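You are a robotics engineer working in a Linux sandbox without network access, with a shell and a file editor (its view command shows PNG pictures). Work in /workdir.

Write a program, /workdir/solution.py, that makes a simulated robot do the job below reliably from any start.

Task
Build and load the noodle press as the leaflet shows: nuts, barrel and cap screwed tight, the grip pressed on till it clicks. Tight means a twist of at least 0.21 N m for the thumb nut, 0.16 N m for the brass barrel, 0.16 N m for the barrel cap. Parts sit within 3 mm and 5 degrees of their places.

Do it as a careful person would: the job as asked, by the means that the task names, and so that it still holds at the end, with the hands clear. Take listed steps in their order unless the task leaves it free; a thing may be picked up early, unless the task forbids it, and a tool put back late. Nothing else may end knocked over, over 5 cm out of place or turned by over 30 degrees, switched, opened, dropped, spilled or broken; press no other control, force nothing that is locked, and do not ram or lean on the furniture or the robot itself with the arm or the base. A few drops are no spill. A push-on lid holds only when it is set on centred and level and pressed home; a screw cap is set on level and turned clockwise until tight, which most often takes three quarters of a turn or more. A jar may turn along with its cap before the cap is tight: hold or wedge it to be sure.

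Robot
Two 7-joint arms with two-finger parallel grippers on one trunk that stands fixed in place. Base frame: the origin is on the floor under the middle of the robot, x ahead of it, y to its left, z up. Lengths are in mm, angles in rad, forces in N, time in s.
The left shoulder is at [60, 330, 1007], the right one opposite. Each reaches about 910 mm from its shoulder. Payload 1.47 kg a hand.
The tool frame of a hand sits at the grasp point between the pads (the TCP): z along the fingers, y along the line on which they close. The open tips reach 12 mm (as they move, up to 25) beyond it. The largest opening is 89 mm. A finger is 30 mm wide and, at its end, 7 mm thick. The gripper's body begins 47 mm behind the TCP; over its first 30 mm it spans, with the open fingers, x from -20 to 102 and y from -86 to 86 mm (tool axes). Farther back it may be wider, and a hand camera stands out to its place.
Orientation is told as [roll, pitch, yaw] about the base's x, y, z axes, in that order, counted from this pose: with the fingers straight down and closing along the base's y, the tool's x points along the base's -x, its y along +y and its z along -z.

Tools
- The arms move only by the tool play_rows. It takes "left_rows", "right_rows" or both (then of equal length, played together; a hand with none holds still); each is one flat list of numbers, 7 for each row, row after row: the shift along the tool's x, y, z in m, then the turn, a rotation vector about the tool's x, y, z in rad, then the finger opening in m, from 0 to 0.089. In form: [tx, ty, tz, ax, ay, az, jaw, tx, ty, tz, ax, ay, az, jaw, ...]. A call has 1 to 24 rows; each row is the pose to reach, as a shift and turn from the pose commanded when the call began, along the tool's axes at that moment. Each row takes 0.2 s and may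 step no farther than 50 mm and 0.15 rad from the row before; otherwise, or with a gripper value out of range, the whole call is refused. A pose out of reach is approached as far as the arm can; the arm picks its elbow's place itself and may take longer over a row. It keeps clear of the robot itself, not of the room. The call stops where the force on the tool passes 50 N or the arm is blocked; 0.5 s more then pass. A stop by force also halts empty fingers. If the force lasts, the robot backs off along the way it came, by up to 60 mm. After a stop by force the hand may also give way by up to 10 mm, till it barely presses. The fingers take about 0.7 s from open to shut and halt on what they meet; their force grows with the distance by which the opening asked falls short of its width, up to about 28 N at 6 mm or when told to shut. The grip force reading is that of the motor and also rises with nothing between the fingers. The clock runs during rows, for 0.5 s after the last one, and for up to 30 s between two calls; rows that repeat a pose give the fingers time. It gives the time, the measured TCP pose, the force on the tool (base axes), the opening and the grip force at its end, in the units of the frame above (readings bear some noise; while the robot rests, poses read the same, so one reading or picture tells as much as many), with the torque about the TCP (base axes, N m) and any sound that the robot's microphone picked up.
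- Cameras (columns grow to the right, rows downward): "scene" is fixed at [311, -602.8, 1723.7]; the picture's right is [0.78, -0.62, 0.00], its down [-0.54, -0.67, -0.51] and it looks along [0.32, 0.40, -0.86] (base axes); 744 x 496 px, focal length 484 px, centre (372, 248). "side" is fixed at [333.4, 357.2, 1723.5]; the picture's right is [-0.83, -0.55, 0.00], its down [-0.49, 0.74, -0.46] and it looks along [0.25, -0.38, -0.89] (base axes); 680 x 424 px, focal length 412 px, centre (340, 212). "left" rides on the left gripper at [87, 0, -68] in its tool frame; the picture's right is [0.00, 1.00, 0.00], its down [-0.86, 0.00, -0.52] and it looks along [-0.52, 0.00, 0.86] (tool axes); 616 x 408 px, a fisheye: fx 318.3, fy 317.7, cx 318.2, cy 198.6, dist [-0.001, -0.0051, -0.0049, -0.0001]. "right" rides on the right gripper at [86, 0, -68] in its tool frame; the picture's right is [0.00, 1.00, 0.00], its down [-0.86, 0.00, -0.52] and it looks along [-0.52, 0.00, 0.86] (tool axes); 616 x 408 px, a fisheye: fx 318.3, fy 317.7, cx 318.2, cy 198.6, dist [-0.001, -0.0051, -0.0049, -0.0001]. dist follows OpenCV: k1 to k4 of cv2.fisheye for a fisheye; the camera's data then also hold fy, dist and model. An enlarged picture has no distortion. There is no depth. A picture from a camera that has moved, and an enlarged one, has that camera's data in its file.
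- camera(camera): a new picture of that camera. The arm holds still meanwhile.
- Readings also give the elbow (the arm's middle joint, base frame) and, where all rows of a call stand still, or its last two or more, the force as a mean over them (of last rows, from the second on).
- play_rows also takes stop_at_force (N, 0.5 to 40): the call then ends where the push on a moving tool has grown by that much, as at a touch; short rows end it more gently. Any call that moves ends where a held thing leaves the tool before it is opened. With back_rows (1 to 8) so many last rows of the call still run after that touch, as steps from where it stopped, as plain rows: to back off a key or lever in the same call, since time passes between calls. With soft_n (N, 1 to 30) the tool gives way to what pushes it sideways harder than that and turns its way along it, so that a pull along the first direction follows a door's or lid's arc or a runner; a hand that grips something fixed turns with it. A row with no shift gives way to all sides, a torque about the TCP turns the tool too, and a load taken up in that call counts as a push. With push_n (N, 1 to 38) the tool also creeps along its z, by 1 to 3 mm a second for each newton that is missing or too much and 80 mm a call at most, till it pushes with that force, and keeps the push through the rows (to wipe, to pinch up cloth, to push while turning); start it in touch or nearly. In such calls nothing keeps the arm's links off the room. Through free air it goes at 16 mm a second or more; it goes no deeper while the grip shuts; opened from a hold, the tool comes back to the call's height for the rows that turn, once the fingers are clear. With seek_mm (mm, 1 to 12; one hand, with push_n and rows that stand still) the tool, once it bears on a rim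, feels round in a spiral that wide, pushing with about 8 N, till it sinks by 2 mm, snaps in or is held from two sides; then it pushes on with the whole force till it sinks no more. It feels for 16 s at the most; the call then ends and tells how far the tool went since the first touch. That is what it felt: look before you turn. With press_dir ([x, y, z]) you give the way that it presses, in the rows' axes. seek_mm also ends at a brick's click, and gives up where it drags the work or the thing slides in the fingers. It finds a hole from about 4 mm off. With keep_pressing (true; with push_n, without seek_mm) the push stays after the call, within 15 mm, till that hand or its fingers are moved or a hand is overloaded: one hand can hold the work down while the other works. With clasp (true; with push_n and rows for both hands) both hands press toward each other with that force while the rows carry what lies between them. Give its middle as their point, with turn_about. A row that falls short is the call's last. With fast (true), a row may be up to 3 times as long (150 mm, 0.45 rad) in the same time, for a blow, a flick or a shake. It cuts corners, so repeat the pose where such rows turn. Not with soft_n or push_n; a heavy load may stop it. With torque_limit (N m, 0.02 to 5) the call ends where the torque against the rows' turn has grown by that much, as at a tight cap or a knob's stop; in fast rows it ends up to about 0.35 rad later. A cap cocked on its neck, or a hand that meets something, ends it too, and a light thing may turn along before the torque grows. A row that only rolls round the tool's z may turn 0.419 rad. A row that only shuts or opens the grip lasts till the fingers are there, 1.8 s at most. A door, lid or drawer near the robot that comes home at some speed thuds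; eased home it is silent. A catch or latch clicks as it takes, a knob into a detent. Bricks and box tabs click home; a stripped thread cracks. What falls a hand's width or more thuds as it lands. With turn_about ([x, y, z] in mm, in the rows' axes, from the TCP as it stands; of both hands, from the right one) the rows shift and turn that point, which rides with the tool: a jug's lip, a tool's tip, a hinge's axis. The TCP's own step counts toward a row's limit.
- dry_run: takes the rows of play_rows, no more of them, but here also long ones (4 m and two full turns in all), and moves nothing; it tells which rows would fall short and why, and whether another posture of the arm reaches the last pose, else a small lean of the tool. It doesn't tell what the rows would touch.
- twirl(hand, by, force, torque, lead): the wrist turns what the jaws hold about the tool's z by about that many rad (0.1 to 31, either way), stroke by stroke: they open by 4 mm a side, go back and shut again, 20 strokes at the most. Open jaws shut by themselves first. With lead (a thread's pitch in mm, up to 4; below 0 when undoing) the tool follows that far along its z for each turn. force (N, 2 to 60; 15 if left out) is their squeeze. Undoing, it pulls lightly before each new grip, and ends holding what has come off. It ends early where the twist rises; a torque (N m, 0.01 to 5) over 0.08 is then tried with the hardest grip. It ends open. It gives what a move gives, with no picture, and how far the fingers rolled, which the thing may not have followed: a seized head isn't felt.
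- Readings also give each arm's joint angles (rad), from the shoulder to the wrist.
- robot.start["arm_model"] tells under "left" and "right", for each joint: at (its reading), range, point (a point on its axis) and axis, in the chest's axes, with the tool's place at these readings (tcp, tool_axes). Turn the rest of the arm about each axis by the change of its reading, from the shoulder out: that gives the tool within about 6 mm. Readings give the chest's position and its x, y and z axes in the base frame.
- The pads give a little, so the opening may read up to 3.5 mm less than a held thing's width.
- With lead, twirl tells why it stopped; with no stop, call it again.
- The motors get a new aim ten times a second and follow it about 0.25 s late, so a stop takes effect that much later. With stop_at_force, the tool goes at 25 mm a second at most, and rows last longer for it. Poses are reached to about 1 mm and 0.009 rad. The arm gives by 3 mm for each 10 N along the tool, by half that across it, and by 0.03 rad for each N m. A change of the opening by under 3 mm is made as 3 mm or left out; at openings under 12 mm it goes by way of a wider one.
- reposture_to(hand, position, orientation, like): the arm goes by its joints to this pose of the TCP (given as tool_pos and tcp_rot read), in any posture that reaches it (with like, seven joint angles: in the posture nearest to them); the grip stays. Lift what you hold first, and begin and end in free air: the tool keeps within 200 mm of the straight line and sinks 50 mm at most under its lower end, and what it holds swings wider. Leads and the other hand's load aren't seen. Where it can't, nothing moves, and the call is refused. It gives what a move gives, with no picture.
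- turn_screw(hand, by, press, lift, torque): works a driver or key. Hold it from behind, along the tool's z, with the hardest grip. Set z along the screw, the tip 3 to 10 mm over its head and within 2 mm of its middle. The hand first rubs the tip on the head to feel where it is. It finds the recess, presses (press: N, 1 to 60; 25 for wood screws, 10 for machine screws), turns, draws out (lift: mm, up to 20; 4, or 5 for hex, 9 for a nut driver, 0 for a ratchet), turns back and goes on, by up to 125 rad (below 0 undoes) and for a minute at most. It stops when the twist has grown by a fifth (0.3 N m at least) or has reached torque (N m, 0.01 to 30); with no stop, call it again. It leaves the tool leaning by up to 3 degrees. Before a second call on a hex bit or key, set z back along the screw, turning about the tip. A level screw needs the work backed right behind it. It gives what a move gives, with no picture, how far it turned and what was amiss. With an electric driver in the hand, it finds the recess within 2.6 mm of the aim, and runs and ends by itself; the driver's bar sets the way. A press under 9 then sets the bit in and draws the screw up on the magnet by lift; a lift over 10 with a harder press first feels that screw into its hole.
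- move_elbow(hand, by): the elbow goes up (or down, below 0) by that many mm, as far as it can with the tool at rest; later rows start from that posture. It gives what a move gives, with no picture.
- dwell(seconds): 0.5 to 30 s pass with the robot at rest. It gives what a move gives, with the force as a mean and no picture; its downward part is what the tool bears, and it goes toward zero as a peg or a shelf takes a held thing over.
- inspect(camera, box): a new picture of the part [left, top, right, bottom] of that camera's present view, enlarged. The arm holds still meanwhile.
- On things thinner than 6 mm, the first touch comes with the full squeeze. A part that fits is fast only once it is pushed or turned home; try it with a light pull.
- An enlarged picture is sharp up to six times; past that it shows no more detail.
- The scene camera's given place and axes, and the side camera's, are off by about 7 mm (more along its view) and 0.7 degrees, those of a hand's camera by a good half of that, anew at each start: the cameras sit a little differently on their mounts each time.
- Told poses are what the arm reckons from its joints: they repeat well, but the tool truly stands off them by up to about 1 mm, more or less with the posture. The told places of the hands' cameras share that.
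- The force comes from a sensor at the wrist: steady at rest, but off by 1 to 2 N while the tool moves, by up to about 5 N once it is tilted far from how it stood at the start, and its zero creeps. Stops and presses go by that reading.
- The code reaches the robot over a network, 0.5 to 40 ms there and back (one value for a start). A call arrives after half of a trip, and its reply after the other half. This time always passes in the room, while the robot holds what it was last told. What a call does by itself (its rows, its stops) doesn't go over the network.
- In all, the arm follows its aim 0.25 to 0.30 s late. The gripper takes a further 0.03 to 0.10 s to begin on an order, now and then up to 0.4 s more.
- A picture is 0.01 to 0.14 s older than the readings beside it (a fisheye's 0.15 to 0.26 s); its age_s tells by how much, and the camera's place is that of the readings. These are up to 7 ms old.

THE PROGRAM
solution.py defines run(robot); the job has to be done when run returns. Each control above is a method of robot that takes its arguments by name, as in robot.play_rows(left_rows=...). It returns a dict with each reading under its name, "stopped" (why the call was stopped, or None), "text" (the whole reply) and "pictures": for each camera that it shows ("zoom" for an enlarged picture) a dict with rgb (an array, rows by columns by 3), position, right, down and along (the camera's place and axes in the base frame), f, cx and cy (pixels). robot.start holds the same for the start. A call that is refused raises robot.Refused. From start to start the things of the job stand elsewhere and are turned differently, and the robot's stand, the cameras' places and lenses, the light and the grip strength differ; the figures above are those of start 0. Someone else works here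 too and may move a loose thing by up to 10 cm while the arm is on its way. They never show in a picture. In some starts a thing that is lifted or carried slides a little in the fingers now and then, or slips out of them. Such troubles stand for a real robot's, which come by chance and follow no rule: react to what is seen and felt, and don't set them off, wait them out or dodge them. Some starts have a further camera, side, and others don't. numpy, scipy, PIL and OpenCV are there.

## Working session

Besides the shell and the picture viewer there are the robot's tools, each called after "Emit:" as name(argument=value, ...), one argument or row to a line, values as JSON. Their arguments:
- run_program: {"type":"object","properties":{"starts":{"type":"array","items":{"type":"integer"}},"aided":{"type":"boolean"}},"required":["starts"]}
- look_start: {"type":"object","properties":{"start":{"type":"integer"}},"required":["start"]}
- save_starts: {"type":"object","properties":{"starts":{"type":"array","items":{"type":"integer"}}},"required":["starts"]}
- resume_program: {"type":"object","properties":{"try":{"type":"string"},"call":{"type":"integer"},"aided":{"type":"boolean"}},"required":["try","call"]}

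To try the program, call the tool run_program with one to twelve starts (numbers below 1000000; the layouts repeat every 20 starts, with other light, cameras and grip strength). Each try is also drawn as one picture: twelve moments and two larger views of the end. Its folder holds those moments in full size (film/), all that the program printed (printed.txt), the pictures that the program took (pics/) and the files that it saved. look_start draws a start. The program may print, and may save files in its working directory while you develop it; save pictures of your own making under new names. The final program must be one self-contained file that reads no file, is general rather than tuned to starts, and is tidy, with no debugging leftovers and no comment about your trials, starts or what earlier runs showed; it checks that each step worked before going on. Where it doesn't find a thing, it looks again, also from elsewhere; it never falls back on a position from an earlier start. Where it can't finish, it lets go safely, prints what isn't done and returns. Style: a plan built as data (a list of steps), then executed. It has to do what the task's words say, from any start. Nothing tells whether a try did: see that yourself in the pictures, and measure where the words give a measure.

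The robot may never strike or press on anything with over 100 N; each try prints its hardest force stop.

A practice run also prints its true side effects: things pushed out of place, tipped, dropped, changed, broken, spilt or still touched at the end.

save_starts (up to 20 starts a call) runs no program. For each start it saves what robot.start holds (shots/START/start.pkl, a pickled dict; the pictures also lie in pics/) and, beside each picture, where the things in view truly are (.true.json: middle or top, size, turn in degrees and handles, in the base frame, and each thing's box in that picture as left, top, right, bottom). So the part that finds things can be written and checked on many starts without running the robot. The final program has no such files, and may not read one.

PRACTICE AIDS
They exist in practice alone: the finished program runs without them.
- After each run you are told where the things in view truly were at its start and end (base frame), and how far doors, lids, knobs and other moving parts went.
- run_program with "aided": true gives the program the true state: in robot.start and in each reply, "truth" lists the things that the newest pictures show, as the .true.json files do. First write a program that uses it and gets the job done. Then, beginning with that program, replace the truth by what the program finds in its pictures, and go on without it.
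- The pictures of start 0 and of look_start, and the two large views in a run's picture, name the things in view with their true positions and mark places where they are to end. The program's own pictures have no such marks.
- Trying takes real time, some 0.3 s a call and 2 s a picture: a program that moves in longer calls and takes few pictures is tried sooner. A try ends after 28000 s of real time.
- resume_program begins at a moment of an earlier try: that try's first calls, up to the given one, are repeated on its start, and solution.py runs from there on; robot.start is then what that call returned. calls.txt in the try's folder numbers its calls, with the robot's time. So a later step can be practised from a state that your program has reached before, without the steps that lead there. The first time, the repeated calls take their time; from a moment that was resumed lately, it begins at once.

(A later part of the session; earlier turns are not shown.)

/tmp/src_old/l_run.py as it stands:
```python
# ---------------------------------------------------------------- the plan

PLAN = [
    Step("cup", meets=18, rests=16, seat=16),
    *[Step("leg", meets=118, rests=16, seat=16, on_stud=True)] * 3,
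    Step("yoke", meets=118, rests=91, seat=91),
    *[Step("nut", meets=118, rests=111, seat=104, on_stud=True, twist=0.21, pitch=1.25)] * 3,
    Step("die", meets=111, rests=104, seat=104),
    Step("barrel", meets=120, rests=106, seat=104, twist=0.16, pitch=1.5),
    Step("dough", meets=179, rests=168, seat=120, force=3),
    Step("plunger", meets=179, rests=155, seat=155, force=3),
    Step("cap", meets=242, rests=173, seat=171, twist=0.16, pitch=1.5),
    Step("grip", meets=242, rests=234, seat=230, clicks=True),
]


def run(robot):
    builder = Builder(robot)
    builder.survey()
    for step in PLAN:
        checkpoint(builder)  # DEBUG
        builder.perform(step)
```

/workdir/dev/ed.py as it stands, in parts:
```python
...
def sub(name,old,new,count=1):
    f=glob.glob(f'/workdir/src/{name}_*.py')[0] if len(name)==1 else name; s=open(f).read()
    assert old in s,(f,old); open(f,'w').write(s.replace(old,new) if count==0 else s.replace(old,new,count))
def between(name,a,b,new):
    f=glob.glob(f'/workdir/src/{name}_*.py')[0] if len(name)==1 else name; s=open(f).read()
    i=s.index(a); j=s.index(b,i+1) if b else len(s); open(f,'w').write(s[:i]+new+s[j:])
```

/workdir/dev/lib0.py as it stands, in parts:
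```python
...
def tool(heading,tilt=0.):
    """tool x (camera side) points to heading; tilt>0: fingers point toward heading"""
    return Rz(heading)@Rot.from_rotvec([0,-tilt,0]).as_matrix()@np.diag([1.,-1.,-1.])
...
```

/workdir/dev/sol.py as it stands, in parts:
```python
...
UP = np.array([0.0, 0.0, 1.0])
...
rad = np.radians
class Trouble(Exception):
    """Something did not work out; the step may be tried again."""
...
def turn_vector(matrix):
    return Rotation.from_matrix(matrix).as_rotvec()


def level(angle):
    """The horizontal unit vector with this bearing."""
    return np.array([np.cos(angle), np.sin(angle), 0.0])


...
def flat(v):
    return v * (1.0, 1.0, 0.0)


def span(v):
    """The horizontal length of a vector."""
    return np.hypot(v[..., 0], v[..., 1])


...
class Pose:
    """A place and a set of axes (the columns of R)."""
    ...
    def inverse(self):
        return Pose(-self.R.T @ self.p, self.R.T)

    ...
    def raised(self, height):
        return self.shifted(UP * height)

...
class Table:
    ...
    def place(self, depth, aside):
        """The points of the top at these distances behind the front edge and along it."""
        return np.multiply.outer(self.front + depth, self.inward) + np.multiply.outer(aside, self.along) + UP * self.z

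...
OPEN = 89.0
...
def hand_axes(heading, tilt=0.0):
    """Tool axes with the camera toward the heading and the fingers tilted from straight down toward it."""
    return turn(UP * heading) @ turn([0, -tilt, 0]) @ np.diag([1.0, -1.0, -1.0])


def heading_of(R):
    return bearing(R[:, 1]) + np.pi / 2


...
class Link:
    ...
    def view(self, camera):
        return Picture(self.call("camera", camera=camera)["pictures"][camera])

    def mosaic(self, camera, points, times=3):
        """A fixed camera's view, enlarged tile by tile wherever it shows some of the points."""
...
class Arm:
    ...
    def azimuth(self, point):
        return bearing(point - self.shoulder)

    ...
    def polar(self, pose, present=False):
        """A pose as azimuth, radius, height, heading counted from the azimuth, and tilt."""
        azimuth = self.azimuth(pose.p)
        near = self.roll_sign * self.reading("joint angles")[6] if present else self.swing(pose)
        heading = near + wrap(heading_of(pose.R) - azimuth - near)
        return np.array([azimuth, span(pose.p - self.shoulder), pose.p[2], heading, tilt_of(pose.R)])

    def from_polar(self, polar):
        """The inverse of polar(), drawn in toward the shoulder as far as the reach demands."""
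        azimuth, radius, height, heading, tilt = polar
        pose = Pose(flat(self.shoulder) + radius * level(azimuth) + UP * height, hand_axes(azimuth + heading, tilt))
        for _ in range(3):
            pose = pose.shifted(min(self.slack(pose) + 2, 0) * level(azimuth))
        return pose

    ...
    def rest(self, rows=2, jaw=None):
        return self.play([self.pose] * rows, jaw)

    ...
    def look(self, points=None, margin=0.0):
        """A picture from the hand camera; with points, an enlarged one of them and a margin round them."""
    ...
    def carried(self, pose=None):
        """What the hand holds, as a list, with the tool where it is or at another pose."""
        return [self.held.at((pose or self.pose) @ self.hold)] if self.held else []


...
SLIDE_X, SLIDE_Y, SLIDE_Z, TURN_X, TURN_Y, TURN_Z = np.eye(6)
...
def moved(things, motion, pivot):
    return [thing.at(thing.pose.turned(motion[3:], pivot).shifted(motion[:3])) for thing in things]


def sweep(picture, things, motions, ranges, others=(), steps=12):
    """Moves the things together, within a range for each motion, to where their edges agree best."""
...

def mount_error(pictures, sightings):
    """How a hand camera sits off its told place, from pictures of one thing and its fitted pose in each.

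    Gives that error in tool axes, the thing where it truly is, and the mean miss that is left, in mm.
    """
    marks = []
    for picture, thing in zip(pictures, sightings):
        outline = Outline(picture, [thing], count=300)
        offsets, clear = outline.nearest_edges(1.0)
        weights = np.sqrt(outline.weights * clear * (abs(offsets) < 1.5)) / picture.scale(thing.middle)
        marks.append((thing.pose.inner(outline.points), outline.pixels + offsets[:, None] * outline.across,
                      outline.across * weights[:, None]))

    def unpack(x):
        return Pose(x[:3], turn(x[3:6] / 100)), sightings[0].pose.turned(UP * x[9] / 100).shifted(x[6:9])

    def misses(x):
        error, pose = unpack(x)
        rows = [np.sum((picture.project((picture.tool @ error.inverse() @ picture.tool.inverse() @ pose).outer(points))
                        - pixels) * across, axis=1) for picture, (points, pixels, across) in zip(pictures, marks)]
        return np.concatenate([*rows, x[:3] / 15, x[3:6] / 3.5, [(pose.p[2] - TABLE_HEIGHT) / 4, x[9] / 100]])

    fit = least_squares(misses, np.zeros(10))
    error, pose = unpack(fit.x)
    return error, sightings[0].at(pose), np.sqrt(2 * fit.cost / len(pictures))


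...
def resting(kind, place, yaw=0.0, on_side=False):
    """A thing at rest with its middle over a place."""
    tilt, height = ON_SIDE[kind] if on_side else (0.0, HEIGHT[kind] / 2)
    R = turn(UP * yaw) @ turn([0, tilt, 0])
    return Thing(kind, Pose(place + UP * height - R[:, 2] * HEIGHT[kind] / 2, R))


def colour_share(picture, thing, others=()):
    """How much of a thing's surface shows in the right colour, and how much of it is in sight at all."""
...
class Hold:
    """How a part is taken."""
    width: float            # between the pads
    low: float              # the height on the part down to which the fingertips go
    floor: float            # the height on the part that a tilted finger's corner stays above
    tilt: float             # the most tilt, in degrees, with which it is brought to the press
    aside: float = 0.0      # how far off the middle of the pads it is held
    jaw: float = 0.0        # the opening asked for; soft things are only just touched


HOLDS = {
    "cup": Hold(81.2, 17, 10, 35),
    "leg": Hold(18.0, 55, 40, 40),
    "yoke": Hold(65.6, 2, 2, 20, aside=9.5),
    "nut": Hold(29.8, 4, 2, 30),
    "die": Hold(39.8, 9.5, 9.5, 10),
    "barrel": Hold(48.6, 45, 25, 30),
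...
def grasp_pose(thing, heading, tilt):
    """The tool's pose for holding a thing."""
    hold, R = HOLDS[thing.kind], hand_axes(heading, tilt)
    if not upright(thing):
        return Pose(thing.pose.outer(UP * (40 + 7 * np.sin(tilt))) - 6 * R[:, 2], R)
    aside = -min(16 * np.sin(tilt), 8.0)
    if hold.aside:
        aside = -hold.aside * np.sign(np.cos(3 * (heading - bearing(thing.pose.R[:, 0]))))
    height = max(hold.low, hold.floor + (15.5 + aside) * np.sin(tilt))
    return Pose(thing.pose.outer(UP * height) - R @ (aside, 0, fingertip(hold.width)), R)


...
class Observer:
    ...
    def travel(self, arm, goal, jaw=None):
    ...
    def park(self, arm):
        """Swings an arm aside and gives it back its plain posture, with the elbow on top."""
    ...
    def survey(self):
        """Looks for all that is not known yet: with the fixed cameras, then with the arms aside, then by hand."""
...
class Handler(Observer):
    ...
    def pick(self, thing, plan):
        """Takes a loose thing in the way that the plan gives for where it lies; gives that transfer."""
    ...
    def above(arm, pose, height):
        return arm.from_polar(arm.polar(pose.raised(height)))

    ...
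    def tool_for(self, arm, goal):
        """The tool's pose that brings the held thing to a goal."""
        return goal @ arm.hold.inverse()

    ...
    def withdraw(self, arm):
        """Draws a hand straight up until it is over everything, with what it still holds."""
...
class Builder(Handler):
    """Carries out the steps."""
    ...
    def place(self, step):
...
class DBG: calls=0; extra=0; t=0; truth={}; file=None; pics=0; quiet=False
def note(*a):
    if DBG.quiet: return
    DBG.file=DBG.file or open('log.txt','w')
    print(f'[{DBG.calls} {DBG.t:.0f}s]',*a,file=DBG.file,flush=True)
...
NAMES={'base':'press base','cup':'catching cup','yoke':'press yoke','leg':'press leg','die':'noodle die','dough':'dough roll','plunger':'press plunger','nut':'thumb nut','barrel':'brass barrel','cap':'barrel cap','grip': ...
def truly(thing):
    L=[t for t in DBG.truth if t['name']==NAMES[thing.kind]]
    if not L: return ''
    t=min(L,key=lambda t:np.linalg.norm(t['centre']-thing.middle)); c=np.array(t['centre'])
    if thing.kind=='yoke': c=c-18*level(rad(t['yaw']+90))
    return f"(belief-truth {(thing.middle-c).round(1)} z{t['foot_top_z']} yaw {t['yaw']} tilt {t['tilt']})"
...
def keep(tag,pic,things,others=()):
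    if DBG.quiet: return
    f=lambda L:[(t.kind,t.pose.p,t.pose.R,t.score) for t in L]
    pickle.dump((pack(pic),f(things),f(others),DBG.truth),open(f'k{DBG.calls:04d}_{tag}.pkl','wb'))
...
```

```bash
cd /workdir; cat src/j_hand.py src/k_build.py src/l_run.py
```

```text
# ---------------------------------------------------------------- handling the parts

SIDE_GIVE = 0.15


class Handler(Observer):
    """Picks things up, carries them and sets them down."""

    @staticmethod
    def approach(arm, thing, pose):
        """Comes down from just above with the open fingers on either side of a thing."""
        if arm.follow([pose.raised(arm.pose.p[2] - pose.p[2] - 4), pose], 25, stop_at_force=5)["stopped"]:
            raise Trouble(f"the fingers met something on their way to the {thing.kind}")

    @staticmethod
    def shut(arm, thing):
        arm.rest(1, HOLDS[thing.kind].jaw)
        if not -6.5 < arm.gap - HOLDS[thing.kind].width < 2:
            raise Trouble(f"the fingers did not shut on the {thing.kind}")

    def pick(self, thing, plan):
        """Takes a loose thing in the way that the plan gives for where it lies; gives that transfer."""
        for _ in range(5):
            transfer = plan()
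            if not transfer:
                raise Trouble(f"the {thing.kind} cannot be taken where it lies")
            arm, before = transfer.arm, thing.pose
            note("pick", thing.kind, arm.side, "cost", round(transfer.cost), "swing, tilt", np.degrees(arm.polar(transfer.pick)[3:]).round())  # DEBUG
            if not arm.mount_error:
                self.calibrate(arm)
                continue
            self.travel(arm, self.above(arm, transfer.pick, HOVER), OPEN)
            self.glance(arm, thing)
            self.measure(arm, thing)
            transfer = plan()
            if not transfer or transfer.arm is not arm or span(thing.pose.p - before.p) > 25:
                continue
            heading, tilt, gap = heading_of(transfer.pick.R), tilt_of(transfer.pick.R), open_gap(thing.kind)
            rise = thing.points[:, 2].max() + 8 - hand_corners(transfer.pick, gap)[0, :, 2].min()
            self.travel(arm, transfer.pick.raised(rise), gap)
            if self.measure(arm, thing, 4) > 3:
                continue
            pose = grasp_pose(thing, min(headings(thing, arm), key=lambda h: abs(wrap(h - heading))), tilt)
            self.approach(arm, thing, pose)
            self.shut(arm, thing)
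            note("  grasp", thing.kind, "gap", arm.gap, "grip", arm.reading("gripper_force"), "force", arm.force, "off", pose.inner(arm.pose.p))  # DEBUG
            self.scene.loose.remove(thing)
            arm.held, arm.hold = thing, arm.pose.inverse() @ thing.pose
            arm.hold = arm.hold.shifted((0, -arm.hold.outer(UP * HOLDS[thing.kind].low)[1], 0))
            arm.go(arm.pose.raised(25), speed=50)
            arm.go(self.above(arm, arm.pose, 35))
            self.check_hold(arm)
            return transfer
        raise Trouble(f"the {thing.kind} does not stay in its place")

    @staticmethod
    def above(arm, pose, height):
        return arm.from_polar(arm.polar(pose.raised(height)))

    @staticmethod
    def grips(arm):
        """Whether the fingers still stand as wide as the held thing."""
        return arm.gap > HOLDS[arm.held.kind].width - 7.5

    def check_hold(self, arm):
        """Makes sure that the thing is still held, and follows it if it has slid between the fingers."""
        thing = arm.carried()[0]
        picture = arm.look(thing.points, 12)
        ahead, across = level(heading_of(arm.pose.R)), arm.pose.R[:, 1]
        motions = [np.r_[ahead, 0, 0, 0], SLIDE_Z, np.r_[0, 0, 0, across], np.r_[across, 0, 0, 0], TURN_Z]
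        (near,), near_found = snap(picture, [thing], motions, doubts=[2, 2, 0.05, 1, 0.05])
        (seen,), found = snap(picture, sweep(picture, [thing], motions[:3], [8, 8, 0.15], steps=6), motions, doubts=[2, 2, 0.05, 1, 0.05])
        note("  hold", thing.kind, "gap", arm.gap, *[f"{np.array([ahead, across, UP]) @ (t.middle - thing.middle)} {np.degrees(across @ turn_vector(t.pose.R @ thing.pose.R.T)):.1f} q {q:.2f}" for t, q in ((near, near_found), (seen, found))], "col", round(colour_share(picture, thing)[0], 2), truly(thing))  # DEBUG
        keep("hold", picture, [thing])  # DEBUG
        if not self.grips(arm) or HOLDS[thing.kind].jaw and colour_share(picture, seen)[0] < 0.4:
            arm.held = None
            raise Trouble(f"the {thing.kind} slipped out of the fingers")

    def tool_for(self, arm, goal):
        """The tool's pose that brings the held thing to a goal."""
        return goal @ arm.hold.inverse()

    @staticmethod
    def lower(arm, pose, force):
        """Lets the held thing down to a pose, giving way sideways, till it bears; gives how far above that it ends."""
        free, stalls, above = arm.force, 0, arm.pose.p[2] - pose.p[2]
        while stalls < 2 and above > 1.5:
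            height, speed = (max(above - 30, 4), 25) if above > 8 else (-8, 8)
            stopped = arm.follow([pose.raised(height)], speed, stop_at_force=force)["stopped"]
            before, above, push = above, arm.pose.p[2] - pose.p[2], arm.force - free
            stalls += above > before - 0.8
            note("  lower: above", round(above, 1), "aside", (arm.pose.p - pose.p)[:2], "push", push, bool(stopped))  # DEBUG
            if span(push) > 1.5:
                pose = pose.shifted(flat(arm.pose.p - pose.p) + SIDE_GIVE * flat(push))
        return above

    def release(self, arm, rise):
        """Lets go and draws the hand straight up."""
        arm.rest(3, arm.gap + 11)
        arm.held = None
        arm.go(arm.pose.raised(min(rise, 30)), self.above(arm, arm.pose, rise), speed=100)

    def put_down(self, arm, goal):
        """Sets the held thing on the table."""
        scene, thing = self.scene, arm.held
        self.travel(arm, self.above(arm, self.tool_for(arm, goal), 95))
        scene.update(arm.look(), goal.p, arm.carried())
        if cKDTree(flat(cloud(scene.things))).query(flat(thing.at(goal).points))[0].min() < 8:
            raise Trouble(f"the place for the {thing.kind} is no longer free")
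        arm.go(self.tool_for(arm, goal).raised(30), speed=100)
        self.check_hold(arm)
        if self.lower(arm, self.tool_for(arm, goal), 3) > 12:
            raise Trouble(f"the {thing.kind} did not come down on the table")
        thing.pose = goal
        scene.loose.append(thing)
        self.release(arm, HEIGHT[thing.kind] + 30)

    def relocate(self, thing, plan):
        """Brings a thing to another place or attitude on the table."""
        transfer = self.pick(thing, plan)
        self.put_down(transfer.arm, transfer.goal)

    def put_aside(self, arm):
        """Sets the held thing down on a free place, the way up it was found."""
        scene, thing, points = self.scene, arm.held, cloud(self.scene.things)
        goals = [resting(thing.kind, place, rad(yaw), not upright(thing)).pose
                 for place in free_places(scene, thing, [arm]) for yaw in range(0, 360, 20)]
        costs = [pose_cost(scene, arm, self.tool_for(arm, goal), open_gap(thing.kind), points, 60) for goal in goals]
        if min(costs, default=np.inf) == np.inf:
            raise Trouble(f"there is no place to put the {thing.kind} down")
        self.put_down(arm, goals[np.argmin(costs)])

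    def withdraw(self, arm):
        """Draws a hand straight up until it is over everything, with what it still holds."""
        if arm.held and not self.grips(arm):
            arm.held = None
        if not arm.held and arm.jaw < arm.gap + 1:
            arm.rest(3, arm.gap + 11)
        lowest = min(part[..., 2].min(initial=np.inf) for part in (hand_corners(arm.pose, arm.gap), cloud(arm.carried())))
        points = cloud(self.scene.things)
        rise = points[span(points - arm.pose.p) < 130, 2].max(initial=self.scene.table.z + 50) + 25 - lowest
        if rise > 0:
            arm.follow([self.above(arm, arm.pose, height) for height in np.linspace(0, rise, 6)[1:]], 50, still=2)

    def recover(self, trouble):
        """Frees the hands after a trouble and finds what has gone astray."""
        for arm in self.arms:
            if not arm.parked:
                self.withdraw(arm)
        if isinstance(trouble, Lost):
            self.scene.forget(trouble.thing)
        for arm in self.arms:
            if arm.held:
                self.put_aside(arm)
        self.survey()


# ---------------------------------------------------------------- building the press

TRIES = 5


@dataclass(frozen=True)
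class Step:
    """One part of the leaflet. Heights are those of the part's underside over the table."""
    kind: str
    host: str               # the part of the press that takes it
    meets: float            # where it first meets the press
    rests: float            # where it is let go, or begins to be screwed or pressed
    seat: float             # where it ends
    on_stud: bool = False
    twist: float = 0.0      # the least twist at which it is tight
    pitch: float = 0.0
    clicks: bool = False
    force: float = 5.0      # with which it is set down


class Builder(Handler):
    """Carries out the steps."""

    def seats(self, step):
        """The free places of a step's part, as poses counted from the base."""
        base = self.scene.base
        taken = [base.pose.inner(part.pose.p) for part in self.scene.press if part.kind == step.kind]
        places = [place for place in (STUDS if step.on_stud else [np.zeros(3)]) if all(span(place - t) > 20 for t in taken)]
        return [Pose(place + UP * step.seat) for place in places]

    def headroom(self, step):
        """How far over its resting height a part has to be to pass over the press."""
        return max(cloud(self.scene.press)[:, 2].max() + 15 - self.scene.base.pose.p[2] - step.rests, 25)

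    def press_transfer(self, step, thing):
        goals = [goal for seat in self.seats(step)
                 for goal in turned_goals(thing, self.scene.base.pose @ seat.raised(step.rests - step.seat))]
        tilts = [tilt for tilt in TILTS if tilt <= HOLDS[thing.kind].tilt]
        return best_transfer(self.scene, self.arms, thing, goals, tilts, self.headroom(step))

    def make_room(self, plan):
        """Moves those parts aside that the growing press would shut in."""
        scene = self.scene
        built, waiting = [*scene.press], [*scene.loose]
        for step in dict.fromkeys(plan):
            for thing in [thing for thing in waiting if thing.kind == step.kind]:
                waiting.remove(thing)
                later = pick_cost(scene, self.arms, thing, built + waiting)
                if later > 45 and pick_cost(scene, self.arms, thing, scene.without(thing)) < later - 12:
                    self.relocate(thing, partial(staging_transfer, scene, self.arms, thing))
            built += [Thing(step.kind, scene.base.pose @ seat) for seat in self.seats(step)]

    def fetch(self, step):
        """Gets a step's part into a hand, by way of other places if need be; gives the arm and the part's seat."""
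        scene = self.scene
        parts = [thing for thing in scene.loose if thing.kind == step.kind]
        if not parts:
            raise Trouble(f"the {step.kind} is nowhere to be seen")
        thing = min(parts, key=lambda thing: span(thing.middle))
        if not upright(thing):
            self.relocate(thing, self.make_feasible(thing, partial(standing_transfer, scene, self.arms, thing)))
        transfer = self.pick(thing, self.make_feasible(thing, partial(self.press_transfer, step, thing)))
        chosen = scene.base.pose.inverse() @ transfer.goal
        seat = min(self.seats(step), key=lambda seat: span(seat.p - chosen.p))
        return transfer.arm, min(turned_goals(thing, seat), key=lambda goal: np.linalg.norm(goal.R - chosen.R))

    def make_feasible(self, thing, plan):
        """Moves a thing, or what hems it in, to a better place until the plan finds a way; gives the plan."""
        scene = self.scene
        neighbours = sorted((other for other in scene.near(thing) if other in scene.loose and other.kind in HOLDS),
                            key=lambda other: span(other.middle - thing.middle))
        for other in [thing, *neighbours[:1], thing, *neighbours[1:2], thing]:
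            staging = partial(staging_transfer, scene, self.arms, other, plan if other is thing else None)
            if not plan() and staging():
                self.relocate(other, staging)
        return plan

    def sight(self, arm, step, seat):
        """Looks at the press, and closely at the piece of it that takes a part; gives the seat in the base frame."""
        scene = self.scene
        self.glance(arm, scene.base)
        picture = arm.look(cloud(scene.press), 6)
        seen = match(picture, scene.press, 4, 0.04, arm.carried())
        note("  press", (seen[0].middle - scene.base.middle)[:2], round(seen[0].score, 2), round(np.degrees(bearing(seen[0].pose.R[:, 0])) - 90, 1), truly(seen[0]))  # DEBUG
        keep("press", picture, seen, arm.carried())  # DEBUG
        scene.move(scene.base, seen[0].pose)
        goal = scene.base.pose @ seat
        host = next(part for part in scene.press if part.kind == step.host)
        others = [part for part in scene.press if part is not host]
        if step.on_stud or step.host == "plunger":
            host = Thing("tip", goal.raised(step.meets - step.seat - STUD_HEIGHT))
        if host is not scene.base:
            top = host.points[host.points[:, 2] > host.points[:, 2].max() - 30]
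            picture = arm.look(top[span(top - goal.p) < 35], 10)
            seen = match(picture, [host], 3, 0.01, others + arm.carried())[0]
            note("  host", host.kind, (seen.middle - host.middle)[:2], round(seen.score, 2))  # DEBUG
            keep("host", picture, [seen], others + arm.carried())  # DEBUG
            if seen.score > 0.3:
                goal = goal.shifted(seen.pose.p - host.pose.p)
        return goal

    def insert(self, arm, step, seat):
        """Brings the held part down on its seat until it rests there; gives the pose in which it does."""
        scene, rise = self.scene, self.headroom(step)
        for attempt in range(3):
            pose = self.tool_for(arm, scene.base.pose @ seat.raised(step.rests - step.seat))
            back = (min(RADIUS[step.kind], 30) + 12) * min(0.6 + 2 * np.sin(tilt_of(pose.R)), 1.5)
            self.travel(arm, self.above(arm, pose.shifted(-back * level(heading_of(pose.R))), rise + 10))
            goal = self.sight(arm, step, seat).raised(step.rests - step.seat)
            self.check_hold(arm)
            pose = self.tool_for(arm, goal)
            arm.go(pose.raised(rise), speed=100)
            arm.go_exactly(pose.raised(step.meets - step.rests + 3))
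            short = self.lower(arm, pose, step.force)
            note("  rests at", scene.base.pose.inner(arm.carried()[0].pose.p), "short", round(short, 1))  # DEBUG
            if short > 2.5 and attempt and not HOLDS[step.kind].jaw:
                arm.play([arm.pose] * 2, push_n=8, seek_mm=5, press_dir=(-arm.pose.R[2]).tolist())
                short = self.lower(arm, pose.shifted(flat(arm.pose.p - pose.p)), step.force)
                note("  sought; rests at", scene.base.pose.inner(arm.carried()[0].pose.p), "short", round(short, 1))  # DEBUG
            if short <= 2.5:
                return goal
            arm.look(); note("  stuck", truly(arm.carried()[0]))  # DEBUG
            arm.go(arm.pose.raised(rise - short), speed=50)
        raise Trouble(f"the {step.kind} does not go into its place")

    def stroke_range(self, thing):
        """The arm, the tilt and the first and last heading with which a part can be turned farthest at one go."""
        options, points = [], cloud(self.scene.without(thing))
        for arm, tilt in itertools.product(self.arms, rad(np.array([0, 10, 20, 30]))):
            turns = headings(thing, arm)[::-1]
            costs = [pose_cost(self.scene, arm, grasp_pose(thing, heading, tilt), open_gap(thing.kind), points, 40)
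                     for heading in turns]
            options += [(turns[run][0] - turns[run][-1] - 2 * tilt, arm, tilt, turns[run][0], turns[run][-1])
                        for run in ndimage.find_objects(ndimage.label(np.isfinite(costs))[0])]
        if not options:
            raise Trouble(f"the {thing.kind} cannot be turned where it is")
        return max(options, key=lambda option: option[0])[1:]

    def screw(self, step, thing):
        """Turns a part down its thread, stroke by stroke, and tightens it."""
        arm, tilt, first, last = self.stroke_range(thing)
        note("screw", thing.kind, arm.side, np.degrees([tilt, first - last]))  # DEBUG
        gap, seat = HOLDS[thing.kind].width + 12, self.scene.base.pose.p[2] + step.seat
        if not arm.mount_error:
            self.calibrate(arm)
        self.travel(arm, grasp_pose(thing, first, tilt).raised(40), gap + 16)
        self.glance(arm, self.scene.base)
        self.measure(arm, thing, 3)
        self.approach(arm, thing, grasp_pose(thing, first, tilt))
        turned, twists = 0.0, []
        while turned < 1.3 * (step.rests - step.seat + 1) / step.pitch * 2 * np.pi + 8:
            pivot, free = thing.pose.p, arm.force
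            zero = arm.twist(pivot)
            self.shut(arm, thing)
            start, angle, push = arm.pose, 0.0, arm.force - free

            def along(angle):
                return start.turned(-UP * angle, pivot).raised(-step.pitch * angle / (2 * np.pi))

            while angle < first - last - 0.08:
                if len(twists) == 0 or len(twists) > 5 and max(twists[-5:]) < 0.1:
                    fast = along(first - last).p[2] - start.p[2] + pivot[2] > seat + 1.5
                    angles = np.linspace(angle, first - last, int((first - last - angle) / (0.28 if fast else 0.13)) + 2)
                    reply = arm.play([along(a) for a in angles[1:]], torque_limit=0.12, fast=bool(fast))
                    twists = [0.0] if reply["stopped"] else []
                else:
                    arm.play([along(angle + 0.04)])
                    twists.append(arm.twist(pivot) - zero)
                angle = (heading_of(start.R) - heading_of(arm.pose.R) + 0.5) % (2 * np.pi) - 0.5
                if sum(twist > (1.7 if len(twists) < 40 else 1.3) * step.twist for twist in twists[-3:]) > 1:
                    note("  tight after", round(turned + angle, 1), np.array(twists))  # DEBUG
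                    thing.pose = thing.pose.raised(seat - pivot[2])
                    self.release(arm, 40)
                    return self.confirm(arm, thing)
            turned += angle
            thing.kind == "nut" or arm.look()  # DEBUG
            note("  stroke", round(turned, 1), "gap", arm.gap, "push", push, arm.force - free, "twist", round(arm.twist(pivot) - zero, 2), np.array(twists), "" if thing.kind == "nut" else truly(thing))  # DEBUG
            sunk = min(step.pitch * angle / (2 * np.pi), pivot[2] - seat)
            thing.pose = thing.pose.shifted(0.4 * SIDE_GIVE * flat(push + arm.force - free)).raised(-sunk)
            arm.rest(1, gap)
            arm.go(*[grasp_pose(thing, heading, tilt) for heading in np.linspace(last, first, 20)], fast=True)
        raise Trouble(f"the {thing.kind} does not get tight")

    def click(self, arm):
        """Gives the held part brief pushes, each firmer than the last, till it is heard to click.

        The dough bears these pushes through the plunger; a lasting one would dent it.
        """
        start = arm.pose
        for depth in (14, 17, 20, 24, 28):
            reply = arm.play([start.raised(-depth)] * 2 + [start] * 3)
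            note("  push", depth, reply.get("heard"), arm.force, arm.gap)  # DEBUG
            if any(sound in str(reply.get("heard")) for sound in ("snap", "click")):
                return
        raise Trouble("the grip does not click")

    def confirm(self, arm, thing):
        """Looks whether a part sits in its place on the press."""
        others = self.scene.without(thing)
        picture = arm.look(thing.points, 10)
        seen = match(picture, [thing], 4, 0.05, others)[0]
        note("  confirm", thing.kind, (seen.middle - thing.middle)[:2], round(seen.score, 2), np.round(colour_share(picture, seen, others), 2), truly(thing))  # DEBUG
        keep("confirm", picture, [seen], others)  # DEBUG

    def place(self, step):
        arm, seat = self.fetch(step)
        thing, rise = arm.held, self.headroom(step)
        pose = self.insert(arm, step, seat)
        if step.clicks:
            self.click(arm)
        thing.pose = pose if step.twist else pose.raised(step.seat - step.rests)
        self.scene.press.append(thing)
        self.release(arm, rise)
        self.confirm(arm, thing)

    def persist(self, action):
        """Tries an action again, from a clean state, for as long as it runs into trouble."""
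        trouble = None
        for _ in range(TRIES):
            try:
                if trouble:
                    self.recover(trouble)
                return action()
            except Trouble as new:
                trouble = new
                note("TROUBLE", trouble); print("trouble:", trouble)  # DEBUG
        raise trouble

    def retire(self):
        """Lets go safely and takes the hands away."""
        for arm in sorted(self.arms, key=lambda arm: arm.parked):
            try:
                if not arm.parked:
                    self.withdraw(arm)
                if arm.held:
                    self.put_aside(arm)
                self.park(arm)
            except Trouble as trouble:
                print(f"The {arm.side} hand is not clear, because {trouble}.")

    def perform(self, step):
        count = len(self.scene.press)
        self.persist(lambda: len(self.scene.press) > count or self.place(step))
        if step.twist:
            self.persist(partial(self.screw, step, self.scene.press[-1]))


# ---------------------------------------------------------------- the plan

PLAN = [
    Step("cup", "base", meets=18, rests=16, seat=16),
    *[Step("leg", "base", meets=118, rests=16, seat=16, on_stud=True)] * 3,
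    Step("yoke", "base", meets=118, rests=91, seat=91),
    *[Step("nut", "base", meets=118, rests=111, seat=104, on_stud=True, twist=0.21, pitch=1.25)] * 3,
    Step("die", "yoke", meets=111, rests=104, seat=104),
    Step("barrel", "yoke", meets=120, rests=109, seat=104, twist=0.16, pitch=2.0),
    Step("dough", "barrel", meets=179, rests=167, seat=120, force=3),
    Step("plunger", "barrel", meets=179, rests=155, seat=155, force=3),
    Step("cap", "plunger", meets=242, rests=175, seat=170, twist=0.16, pitch=2.0, force=3),
    Step("grip", "plunger", meets=242, rests=231, seat=230, clicks=True, force=3),
]


def run(robot):
    builder, done = Builder(robot), 0
    try:
        builder.survey()
        builder.persist(partial(builder.make_room, PLAN))
        for step in PLAN:
            checkpoint(builder)  # DEBUG
            builder.perform(step)
            done += 1
    except Trouble as trouble:
        print(f"Stopped because {trouble}. Not done: {', '.join(step.kind for step in PLAN[done:])}.")
    builder.retire()
```

```bash
cd /workdir; cat dev/dbg.py dev/build.sh dev/resume.sh dev/ed.py dev/h1.py dev/plan.py dev/kv.py dev/x1.py; ls runs | tail -30
```

```text
import pickle,time,sys
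np.set_printoptions(precision=2,suppress=True,linewidth=200,legacy='1.25')
class DBG: calls=0; extra=0; t=0; truth={}; file=None; pics=0; quiet=False
def note(*a):
    if DBG.quiet: return
    DBG.file=DBG.file or open('log.txt','w')
    print(f'[{DBG.calls} {DBG.t:.0f}s]',*a,file=DBG.file,flush=True)
def trace_call(link,name,args,reply):
    DBG.calls+=1; DBG.t=link.readings.get('time_s',0)
    if reply.get('pictures'): DBG.pics+=1
    if reply.get('truth'): DBG.truth=reply['truth']
    extra=[l for l in reply['text'].split('\n') if l.strip() and not l.startswith(('left','right','time_s','chest','truth'))]
    extra=[l for l in extra if 'changed by as much as was asked' not in l]
    if name not in('camera','inspect') and (extra or name!='play_rows'): note('   >',name,' | '.join(extra)[:400])
NAMES={'base':'press base','cup':'catching cup','yoke':'press yoke','leg':'press leg','die':'noodle die','dough':'dough roll','plunger':'press plunger','nut':'thumb nut','barrel':'brass barrel','cap':'barrel cap','grip':'plunger grip','rack':'peg board'}
def truly(thing):
    L=[t for t in DBG.truth if t['name']==NAMES[thing.kind]]
    if not L: return ''
    t=min(L,key=lambda t:np.linalg.norm(t['centre']-thing.middle)); c=np.array(t['centre'])
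    if thing.kind=='yoke': c=c-18*level(rad(t['yaw']+90))
    return f"(belief-truth {(thing.middle-c).round(1)} z{t['foot_top_z']} yaw {t['yaw']} tilt {t['tilt']})"
def pack(pic):
    d=dict(pic.data); d['rgb']=cv2.imencode('.png',pic.rgb)[1]
    return dict(data=d,pose=(pic.pose.p,pic.pose.R),tool=pic.tool and (pic.tool.p,pic.tool.R),gap=pic.gap)
def keep(tag,pic,things,others=()):
    if DBG.quiet: return
    f=lambda L:[(t.kind,t.pose.p,t.pose.R,t.score) for t in L]
    pickle.dump((pack(pic),f(things),f(others),DBG.truth),open(f'k{DBG.calls:04d}_{tag}.pkl','wb'))
def checkpoint(B):
    S=B.scene; P=lambda p:p and (p.p,p.R)
    pickle.dump((S.table.__dict__|{'leaflet':P(S.table.leaflet)},[[(t.kind,t.pose.p,t.pose.R) for t in L] for L in(S.press,S.loose)],[P(a.mount_error) for a in B.arms],DBG.calls),open(f'state{len(S.press)-1:02d}_{DBG.calls}.pkl','wb'))
    note('==== step',len(S.press)-1)
def restore(robot,blob):
    for c in ('left','right','scene'):
        if c not in robot.start.setdefault('pictures',{}): robot.start['pictures'][c]=robot.camera(camera=c)['pictures'][c]; DBG.extra+=1
    T,(press,loose),errs,DBG.calls=pickle.loads(blob); B=Builder(robot); S=B.scene; DBG.calls+=DBG.extra
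    S.table.__dict__.update(T|{'leaflet':T['leaflet'] and Pose(*T['leaflet'])})
    S.press,S.loose=[[Thing(k,Pose(p,R)) for k,p,R in L] for L in(press,loose)]
    for a,e in zip(B.arms,errs): a.mount_error=e and Pose(*e)
    return B
#!/bin/bash
# usage: build.sh [extra files] -> solution.py with debugging; build.sh final -> clean solution.py
cd /workdir; cat src/*.py dev/dbg.py > dev/sol.py
if [ "$1" = final ]; then cat src/*.py | grep -v '# DEBUG$' > solution.py; else cat dev/sol.py "$@" > solution.py; fi
#!/bin/bash
# usage: resume.sh statefile [script with def go(B)]
cd /workdir; { echo "BLOB=__import__('base64').b64decode('$(base64 -w0 $1)')"; if [ -n "$2" ]; then cat $2; else printf 'def go(B):\n    for step in PLAN[len(B.scene.press)-1:]: checkpoint(B); B.perform(step)\n'; fi; printf 'def run(robot): go(restore(robot,BLOB))\n'; } > /tmp/res.py; dev/build.sh /tmp/res.py; python -c "import solution"; ls $1
import glob
def sub(name,old,new,count=1):
    f=glob.glob(f'/workdir/src/{name}_*.py')[0] if len(name)==1 else name; s=open(f).read()
    assert old in s,(f,old); open(f,'w').write(s.replace(old,new) if count==0 else s.replace(old,new,count))
def between(name,a,b,new):
    f=glob.glob(f'/workdir/src/{name}_*.py')[0] if len(name)==1 else name; s=open(f).read()
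    i=s.index(a); j=s.index(b,i+1) if b else len(s); open(f,'w').write(s[:i]+new+s[j:])
from kv import *
def fits(pic,thing):
    R=pic.tool.R; ahead,across=np.r_[level(heading_of(R)),0,0,0],np.r_[R[:,1],0,0,0]; pitch=np.r_[0,0,0,R[:,1]]; roll=np.r_[0,0,0,ahead[:3]]
    M=[SLIDE_Z,ahead,pitch,across,roll,TURN_Z]; D=[1.5,0.7,0.03,0.7,0.02,0.03]; out=[]
    for rng in ([],[22],[22,8,0.2]):
        st=sweep(pic,[thing],M[:len(rng)],rng,steps=30 if len(rng)==1 else 7) if rng else [thing]
        (s,),q=snap(pic,st,M,doubts=D); A=np.array([ahead[:3],across[:3],UP])
        out.append(np.r_[A@(s.middle-thing.middle),np.degrees(R[:,1]@turn_vector(s.pose.R@thing.pose.R.T)),q])
    return out,A
res=[]
for f in sorted(glob.glob('/workdir/runs/019*/k*_hold.pkl')):
    pic,(t,),_,tr=loadk(f); pic.close_up=True; DBG.truth=tr
    L=[x for x in tr if x['name']==NAMES[t.kind]]
    if not L: continue
    x=min(L,key=lambda x:np.linalg.norm(x['centre']-t.middle)); c=np.array(x['centre'])
    if t.kind=='yoke': c=c-18*level(rad(x['yaw']+90))
    o,A=fits(pic,t); res.append((f.split('start')[1][:-9],t.kind,A@(c-t.middle),np.array(o)))
pickle.dump(res,open('/tmp/h1.pkl','wb'))
import sys; sys.path.insert(0,'/workdir/dev')
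from mos import *
DBG.quiet=True
class Rb: pass
def desc(tr,t):
    pl=tr.goal@t.pose.inverse()@tr.pick
    return f'{tr.arm.side[0]}{np.degrees(tilt_of(tr.pick.R)):.0f}/{tr.cost:.0f}'.replace('-0','0')+(f'(sw{np.degrees(tr.arm.swing(tr.pick)):.0f},{np.degrees(tr.arm.swing(pl)):.0f})' if not upright(t) else '')
class Dry(Builder):
    out=''
    def pick(s,t,plan):
        tr=plan()
        if not tr: raise Trouble('no plan '+t.kind)
        if tr.cost>25: s.out+=f' {t.kind[:2]}:'+desc(tr,t)
        s.scene.loose.remove(t); tr.arm.held=t; return tr
    def relocate(s,t,plan):
        s.out+=' ['; tr=s.pick(t,plan); s.out+=t.kind[:2]+']'; t.pose=tr.goal; s.scene.loose.append(t); tr.arm.held=None
def dry(s):
    r=Rb(); r.start=pickle.load(open(f'/workdir/shots/{s}/start.pkl','rb')); B=Dry(r); S=B.scene; th=truths(s); S.press=th[:1]; S.loose=th[1:]; return B
if __name__=='__main__':
  for s in map(int,sys.argv[1:]):
    B=dry(s); S=B.scene; t0=time.time()
    try:
        if hasattr(B,'make_room'): B.make_room(PLAN); B.out+=' |'
        for st in PLAN:
            arm,seat=B.fetch(st); t=arm.held; arm.held=None; t.pose=S.base.pose@seat; S.press.append(t)
            if st.twist:
                a,tilt,f,l=B.stroke_range(t)
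                if f-l<4: B.out+=f' {t.kind[:2]}~{a.side[0]}{np.degrees(tilt):.0f}:{np.degrees(f-l):.0f}'
    except Trouble as e: B.out+=f' FAIL {e}'
    print(s,B.out,f'{time.time()-t0:.0f}s',flush=True)
import sys; sys.path.insert(0,'/workdir/dev')
from dv import *
DBG.quiet=True
def loadk(f):
    p,a,b,tr=pickle.load(open(f,'rb')); g=lambda L:[Thing(k,Pose(P,R),s) for k,P,R,s in L]
    return unpack(p),g(a),g(b),tr
def kfiles(run,keys):
    return [f for k in keys for f in sorted(glob.glob(f'/workdir/runs/*{run}/k{int(k):04d}_*.pkl' if k.isdigit() else f'/workdir/runs/*{run}/k*_{k}.pkl'))]
if __name__=='__main__':
    cols,size=int(sys.argv[1]),int(sys.argv[2]); ims=[]
    for spec in sys.argv[3:]:
        run,keys=spec.split(':')
        for f in kfiles(run,keys.split(',')):
            p,a,b,tr=loadk(f); ims.append(label(overlay(p,a,b,k=1.5,n=500) if a else p.rgb.copy(),f.split('start')[1][:-4],30,1))
    montage(ims,cols,size)
def zs(arm):
    arm.look(); f=lambda n:[(t['foot_top_z'],t['tilt']) for t in DBG.truth if t['name']==n]
    return f('plunger grip'),f('press plunger'),f('dough roll')
def go(B):
    arm=B.arms[0]; arm.jaw=0; z0=arm.pose.p.copy(); f0=arm.force; zs(arm)
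    for i in range(16):
        r=arm.play([arm.pose.raised(-2 if i else -20)])
        print(i,(arm.pose.p-z0),arm.force-f0,r.get('heard'))
        if r.get('heard'): break
    print(zs(arm),[t for t in DBG.truth if t['name']=='dough roll'])
014_start17
015_start17
016_start17
017_start17
018_start60
018_start61
018_start62
018_start63
018_start64
018_start65
018_start68
018_start69
018_start70
018_start72
018_start75
018_start79
019_start80
019_start82
019_start84
019_start85
019_start86
019_start88
019_start90
019_start92
019_start95
019_start96
019_start98
019_start99
020_start84
021_start84
```

```bash
cd /workdir; cp -r src /workdir/src_019; cd dev; cat > /tmp/e.py <<'EOF'
from ed import *
sub('e','''def mount_error(''','''def slid(picture, thing):
    """A held thing where a close-up shows it; a slide between the fingers is believed only if it fits clearly better."""
    ahead, across = level(heading_of(picture.tool.R)), picture.tool.R[:, 1]
    motions = np.array([SLIDE_Z, [*ahead, 0, 0, 0], [0, 0, 0, *across], [*across, 0, 0, 0], [0, 0, 0, *ahead], TURN_Z])
    fit = partial(snap, picture, motions=motions, doubts=[1.5, 0.7, 0.03, 0.7, 0.02, 0.03])
    best, best_found = thing, fit([thing])[1]
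    for ranges, steps in (([22], 30), ([22, 8, 0.2], 7)):
        free = motions[:len(ranges)]
        (seen,), found = fit(sweep(picture, [thing], free, ranges, steps=steps))
        if found > 1.3 * best_found + 0.05:
            motion = np.r_[seen.middle - thing.middle, turn_vector(seen.pose.R @ thing.pose.R.T)]
            note("  SLID", thing.kind, free @ motion, round(best_found, 2), round(found, 2))  # DEBUG
            best, best_found = moved([thing], free @ motion @ free, thing.middle)[0], found
    return best


def mount_error(''')
between('j','''    @staticmethod
    def grips''','''    def tool_for''','''    @staticmethod
    def holds(arm):
        """Whether the thing is still held: the fingers stand as wide as it and, if it is soft, show it between them."""
        thing, hold = arm.carried()[0], HOLDS[arm.held.kind]
        return arm.gap > hold.width - 7.5 and (not hold.jaw or colour_share(arm.look(thing.points, 12), thing)[0] > 0.4)

    def check_hold(self, arm):
        """Makes sure that the thing is still held, and follows it if it has slid between the fingers."""
        thing = arm.carried()[0]
        if not self.holds(arm):
            raise Trouble(f"the {thing.kind} slipped out of the fingers")
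        picture = arm.look(thing.points, 14)
        arm.hold = arm.pose.inverse() @ slid(picture, thing).pose
        note("  hold", thing.kind, "gap", arm.gap, truly(arm.carried()[0]))  # DEBUG
        keep("hold", picture, arm.carried())  # DEBUG

''')
sub('j','if arm.held and not self.grips(arm):','if arm.held and not self.holds(arm):')
sub('j','''        arm.rest(1, HOLDS[thing.kind].jaw)
        if not -6.5 < arm.gap - HOLDS[thing.kind].width < 2:''','''        hold = HOLDS[thing.kind]
        if hold.jaw:
            arm.rest(3, hold.width + 4)
        arm.rest(3 if hold.jaw else 1, hold.jaw)
        if not -6.5 < arm.gap - hold.width < 2:''')
sub('h','''    aside: float = 0.0      #''','''    high: float = np.inf    # the height on the part that the fingertips go down to at any tilt
    aside: float = 0.0      #''')
sub('h','Hold(65.6, 2, 2, 20, aside=9.5)','Hold(65.6, 2, 2, 20, high=8.5, aside=9.5)')
sub('h','Hold(39.8, 9.5, 9.5, 10)','Hold(39.8, 9.5, 9.5, 10, high=11.5)')
sub('h','''    height = max(hold.low, hold.floor + (15.5 + aside) * np.sin(tilt))
''','''    aside = min(aside, (hold.high - 2) / max(np.sin(tilt), 0.01) - 15.5)
    height = np.clip(hold.floor + (15.5 + aside) * np.sin(tilt), hold.low, hold.high)
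''')
EOF
PYTHONPATH=. python /tmp/e.py
cat > drop0.py <<'EOF'
def run(robot):
    B=Builder(robot); S=B.scene; B.survey(); rng=np.random.default_rng(int(robot.start['pictures']['scene']['rgb'].sum()))
    parts=[t for t in S.loose if t.kind in HOLDS]; spots=[]
    for t in parts:
        try:
            tr=B.pick(t,partial(staging_transfer,S,B.arms,t)); arm=tr.arm
            pose=B.tool_for(arm,tr.goal).raised(rng.uniform(60,130))
            pol=arm.polar(pose); pol[3]=rad(rng.uniform(-60,60)); pol[4]=rad(rng.uniform(25,70))
            B.travel(arm,arm.from_polar(pol)); p=arm.carried()[0].middle
            r=arm.rest(8,OPEN); arm.held=None; arm.rest(10); arm.look()
            t.pose=resting(t.kind,flat(p)+UP*740).pose; S.loose.append(t); spots.append((arm,p))
            B.link.view('scene'); print(t.kind,p.round(),truly(t))
        except Trouble as e:
            print('trouble',t.kind,e)
            for a in B.arms: a.held=None; a.rest(3,OPEN); B.withdraw(a)
    for a in B.arms: B.park(a)
    table=S.table; top = table.place(*np.meshgrid(np.arange(10, 480, 30), np.arange(*table.ends, 30))).reshape(-1, 3)
    for c in B.cameras:
        pic=B.link.mosaic(c, np.vstack([top, top + 80 * UP])); B.link.view(c); keep('after',pic,[])
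    T=[x for x in DBG.truth if x['name'] in NAMES.values()]
    for x in T:
        if x['tilt']>20 and x['centre'][2]>735:
            c=np.array(x['centre'],float); arm=min(B.arms,key=lambda a:span(c-a.shoulder)+1000*(a.mount_error is None))
            try:
                B.travel(arm,B.above(arm,Pose(c,hand_axes(arm.azimuth(c),0.1)),110),OPEN)
                keep('wide',arm.look(),[]); keep('close',arm.look(c[None],50),[])
            except Trouble as e: print(e)
EOF
./build.sh dev/drop0.py; cd ..; python -c "import solution"
```

```text
(no output)
```

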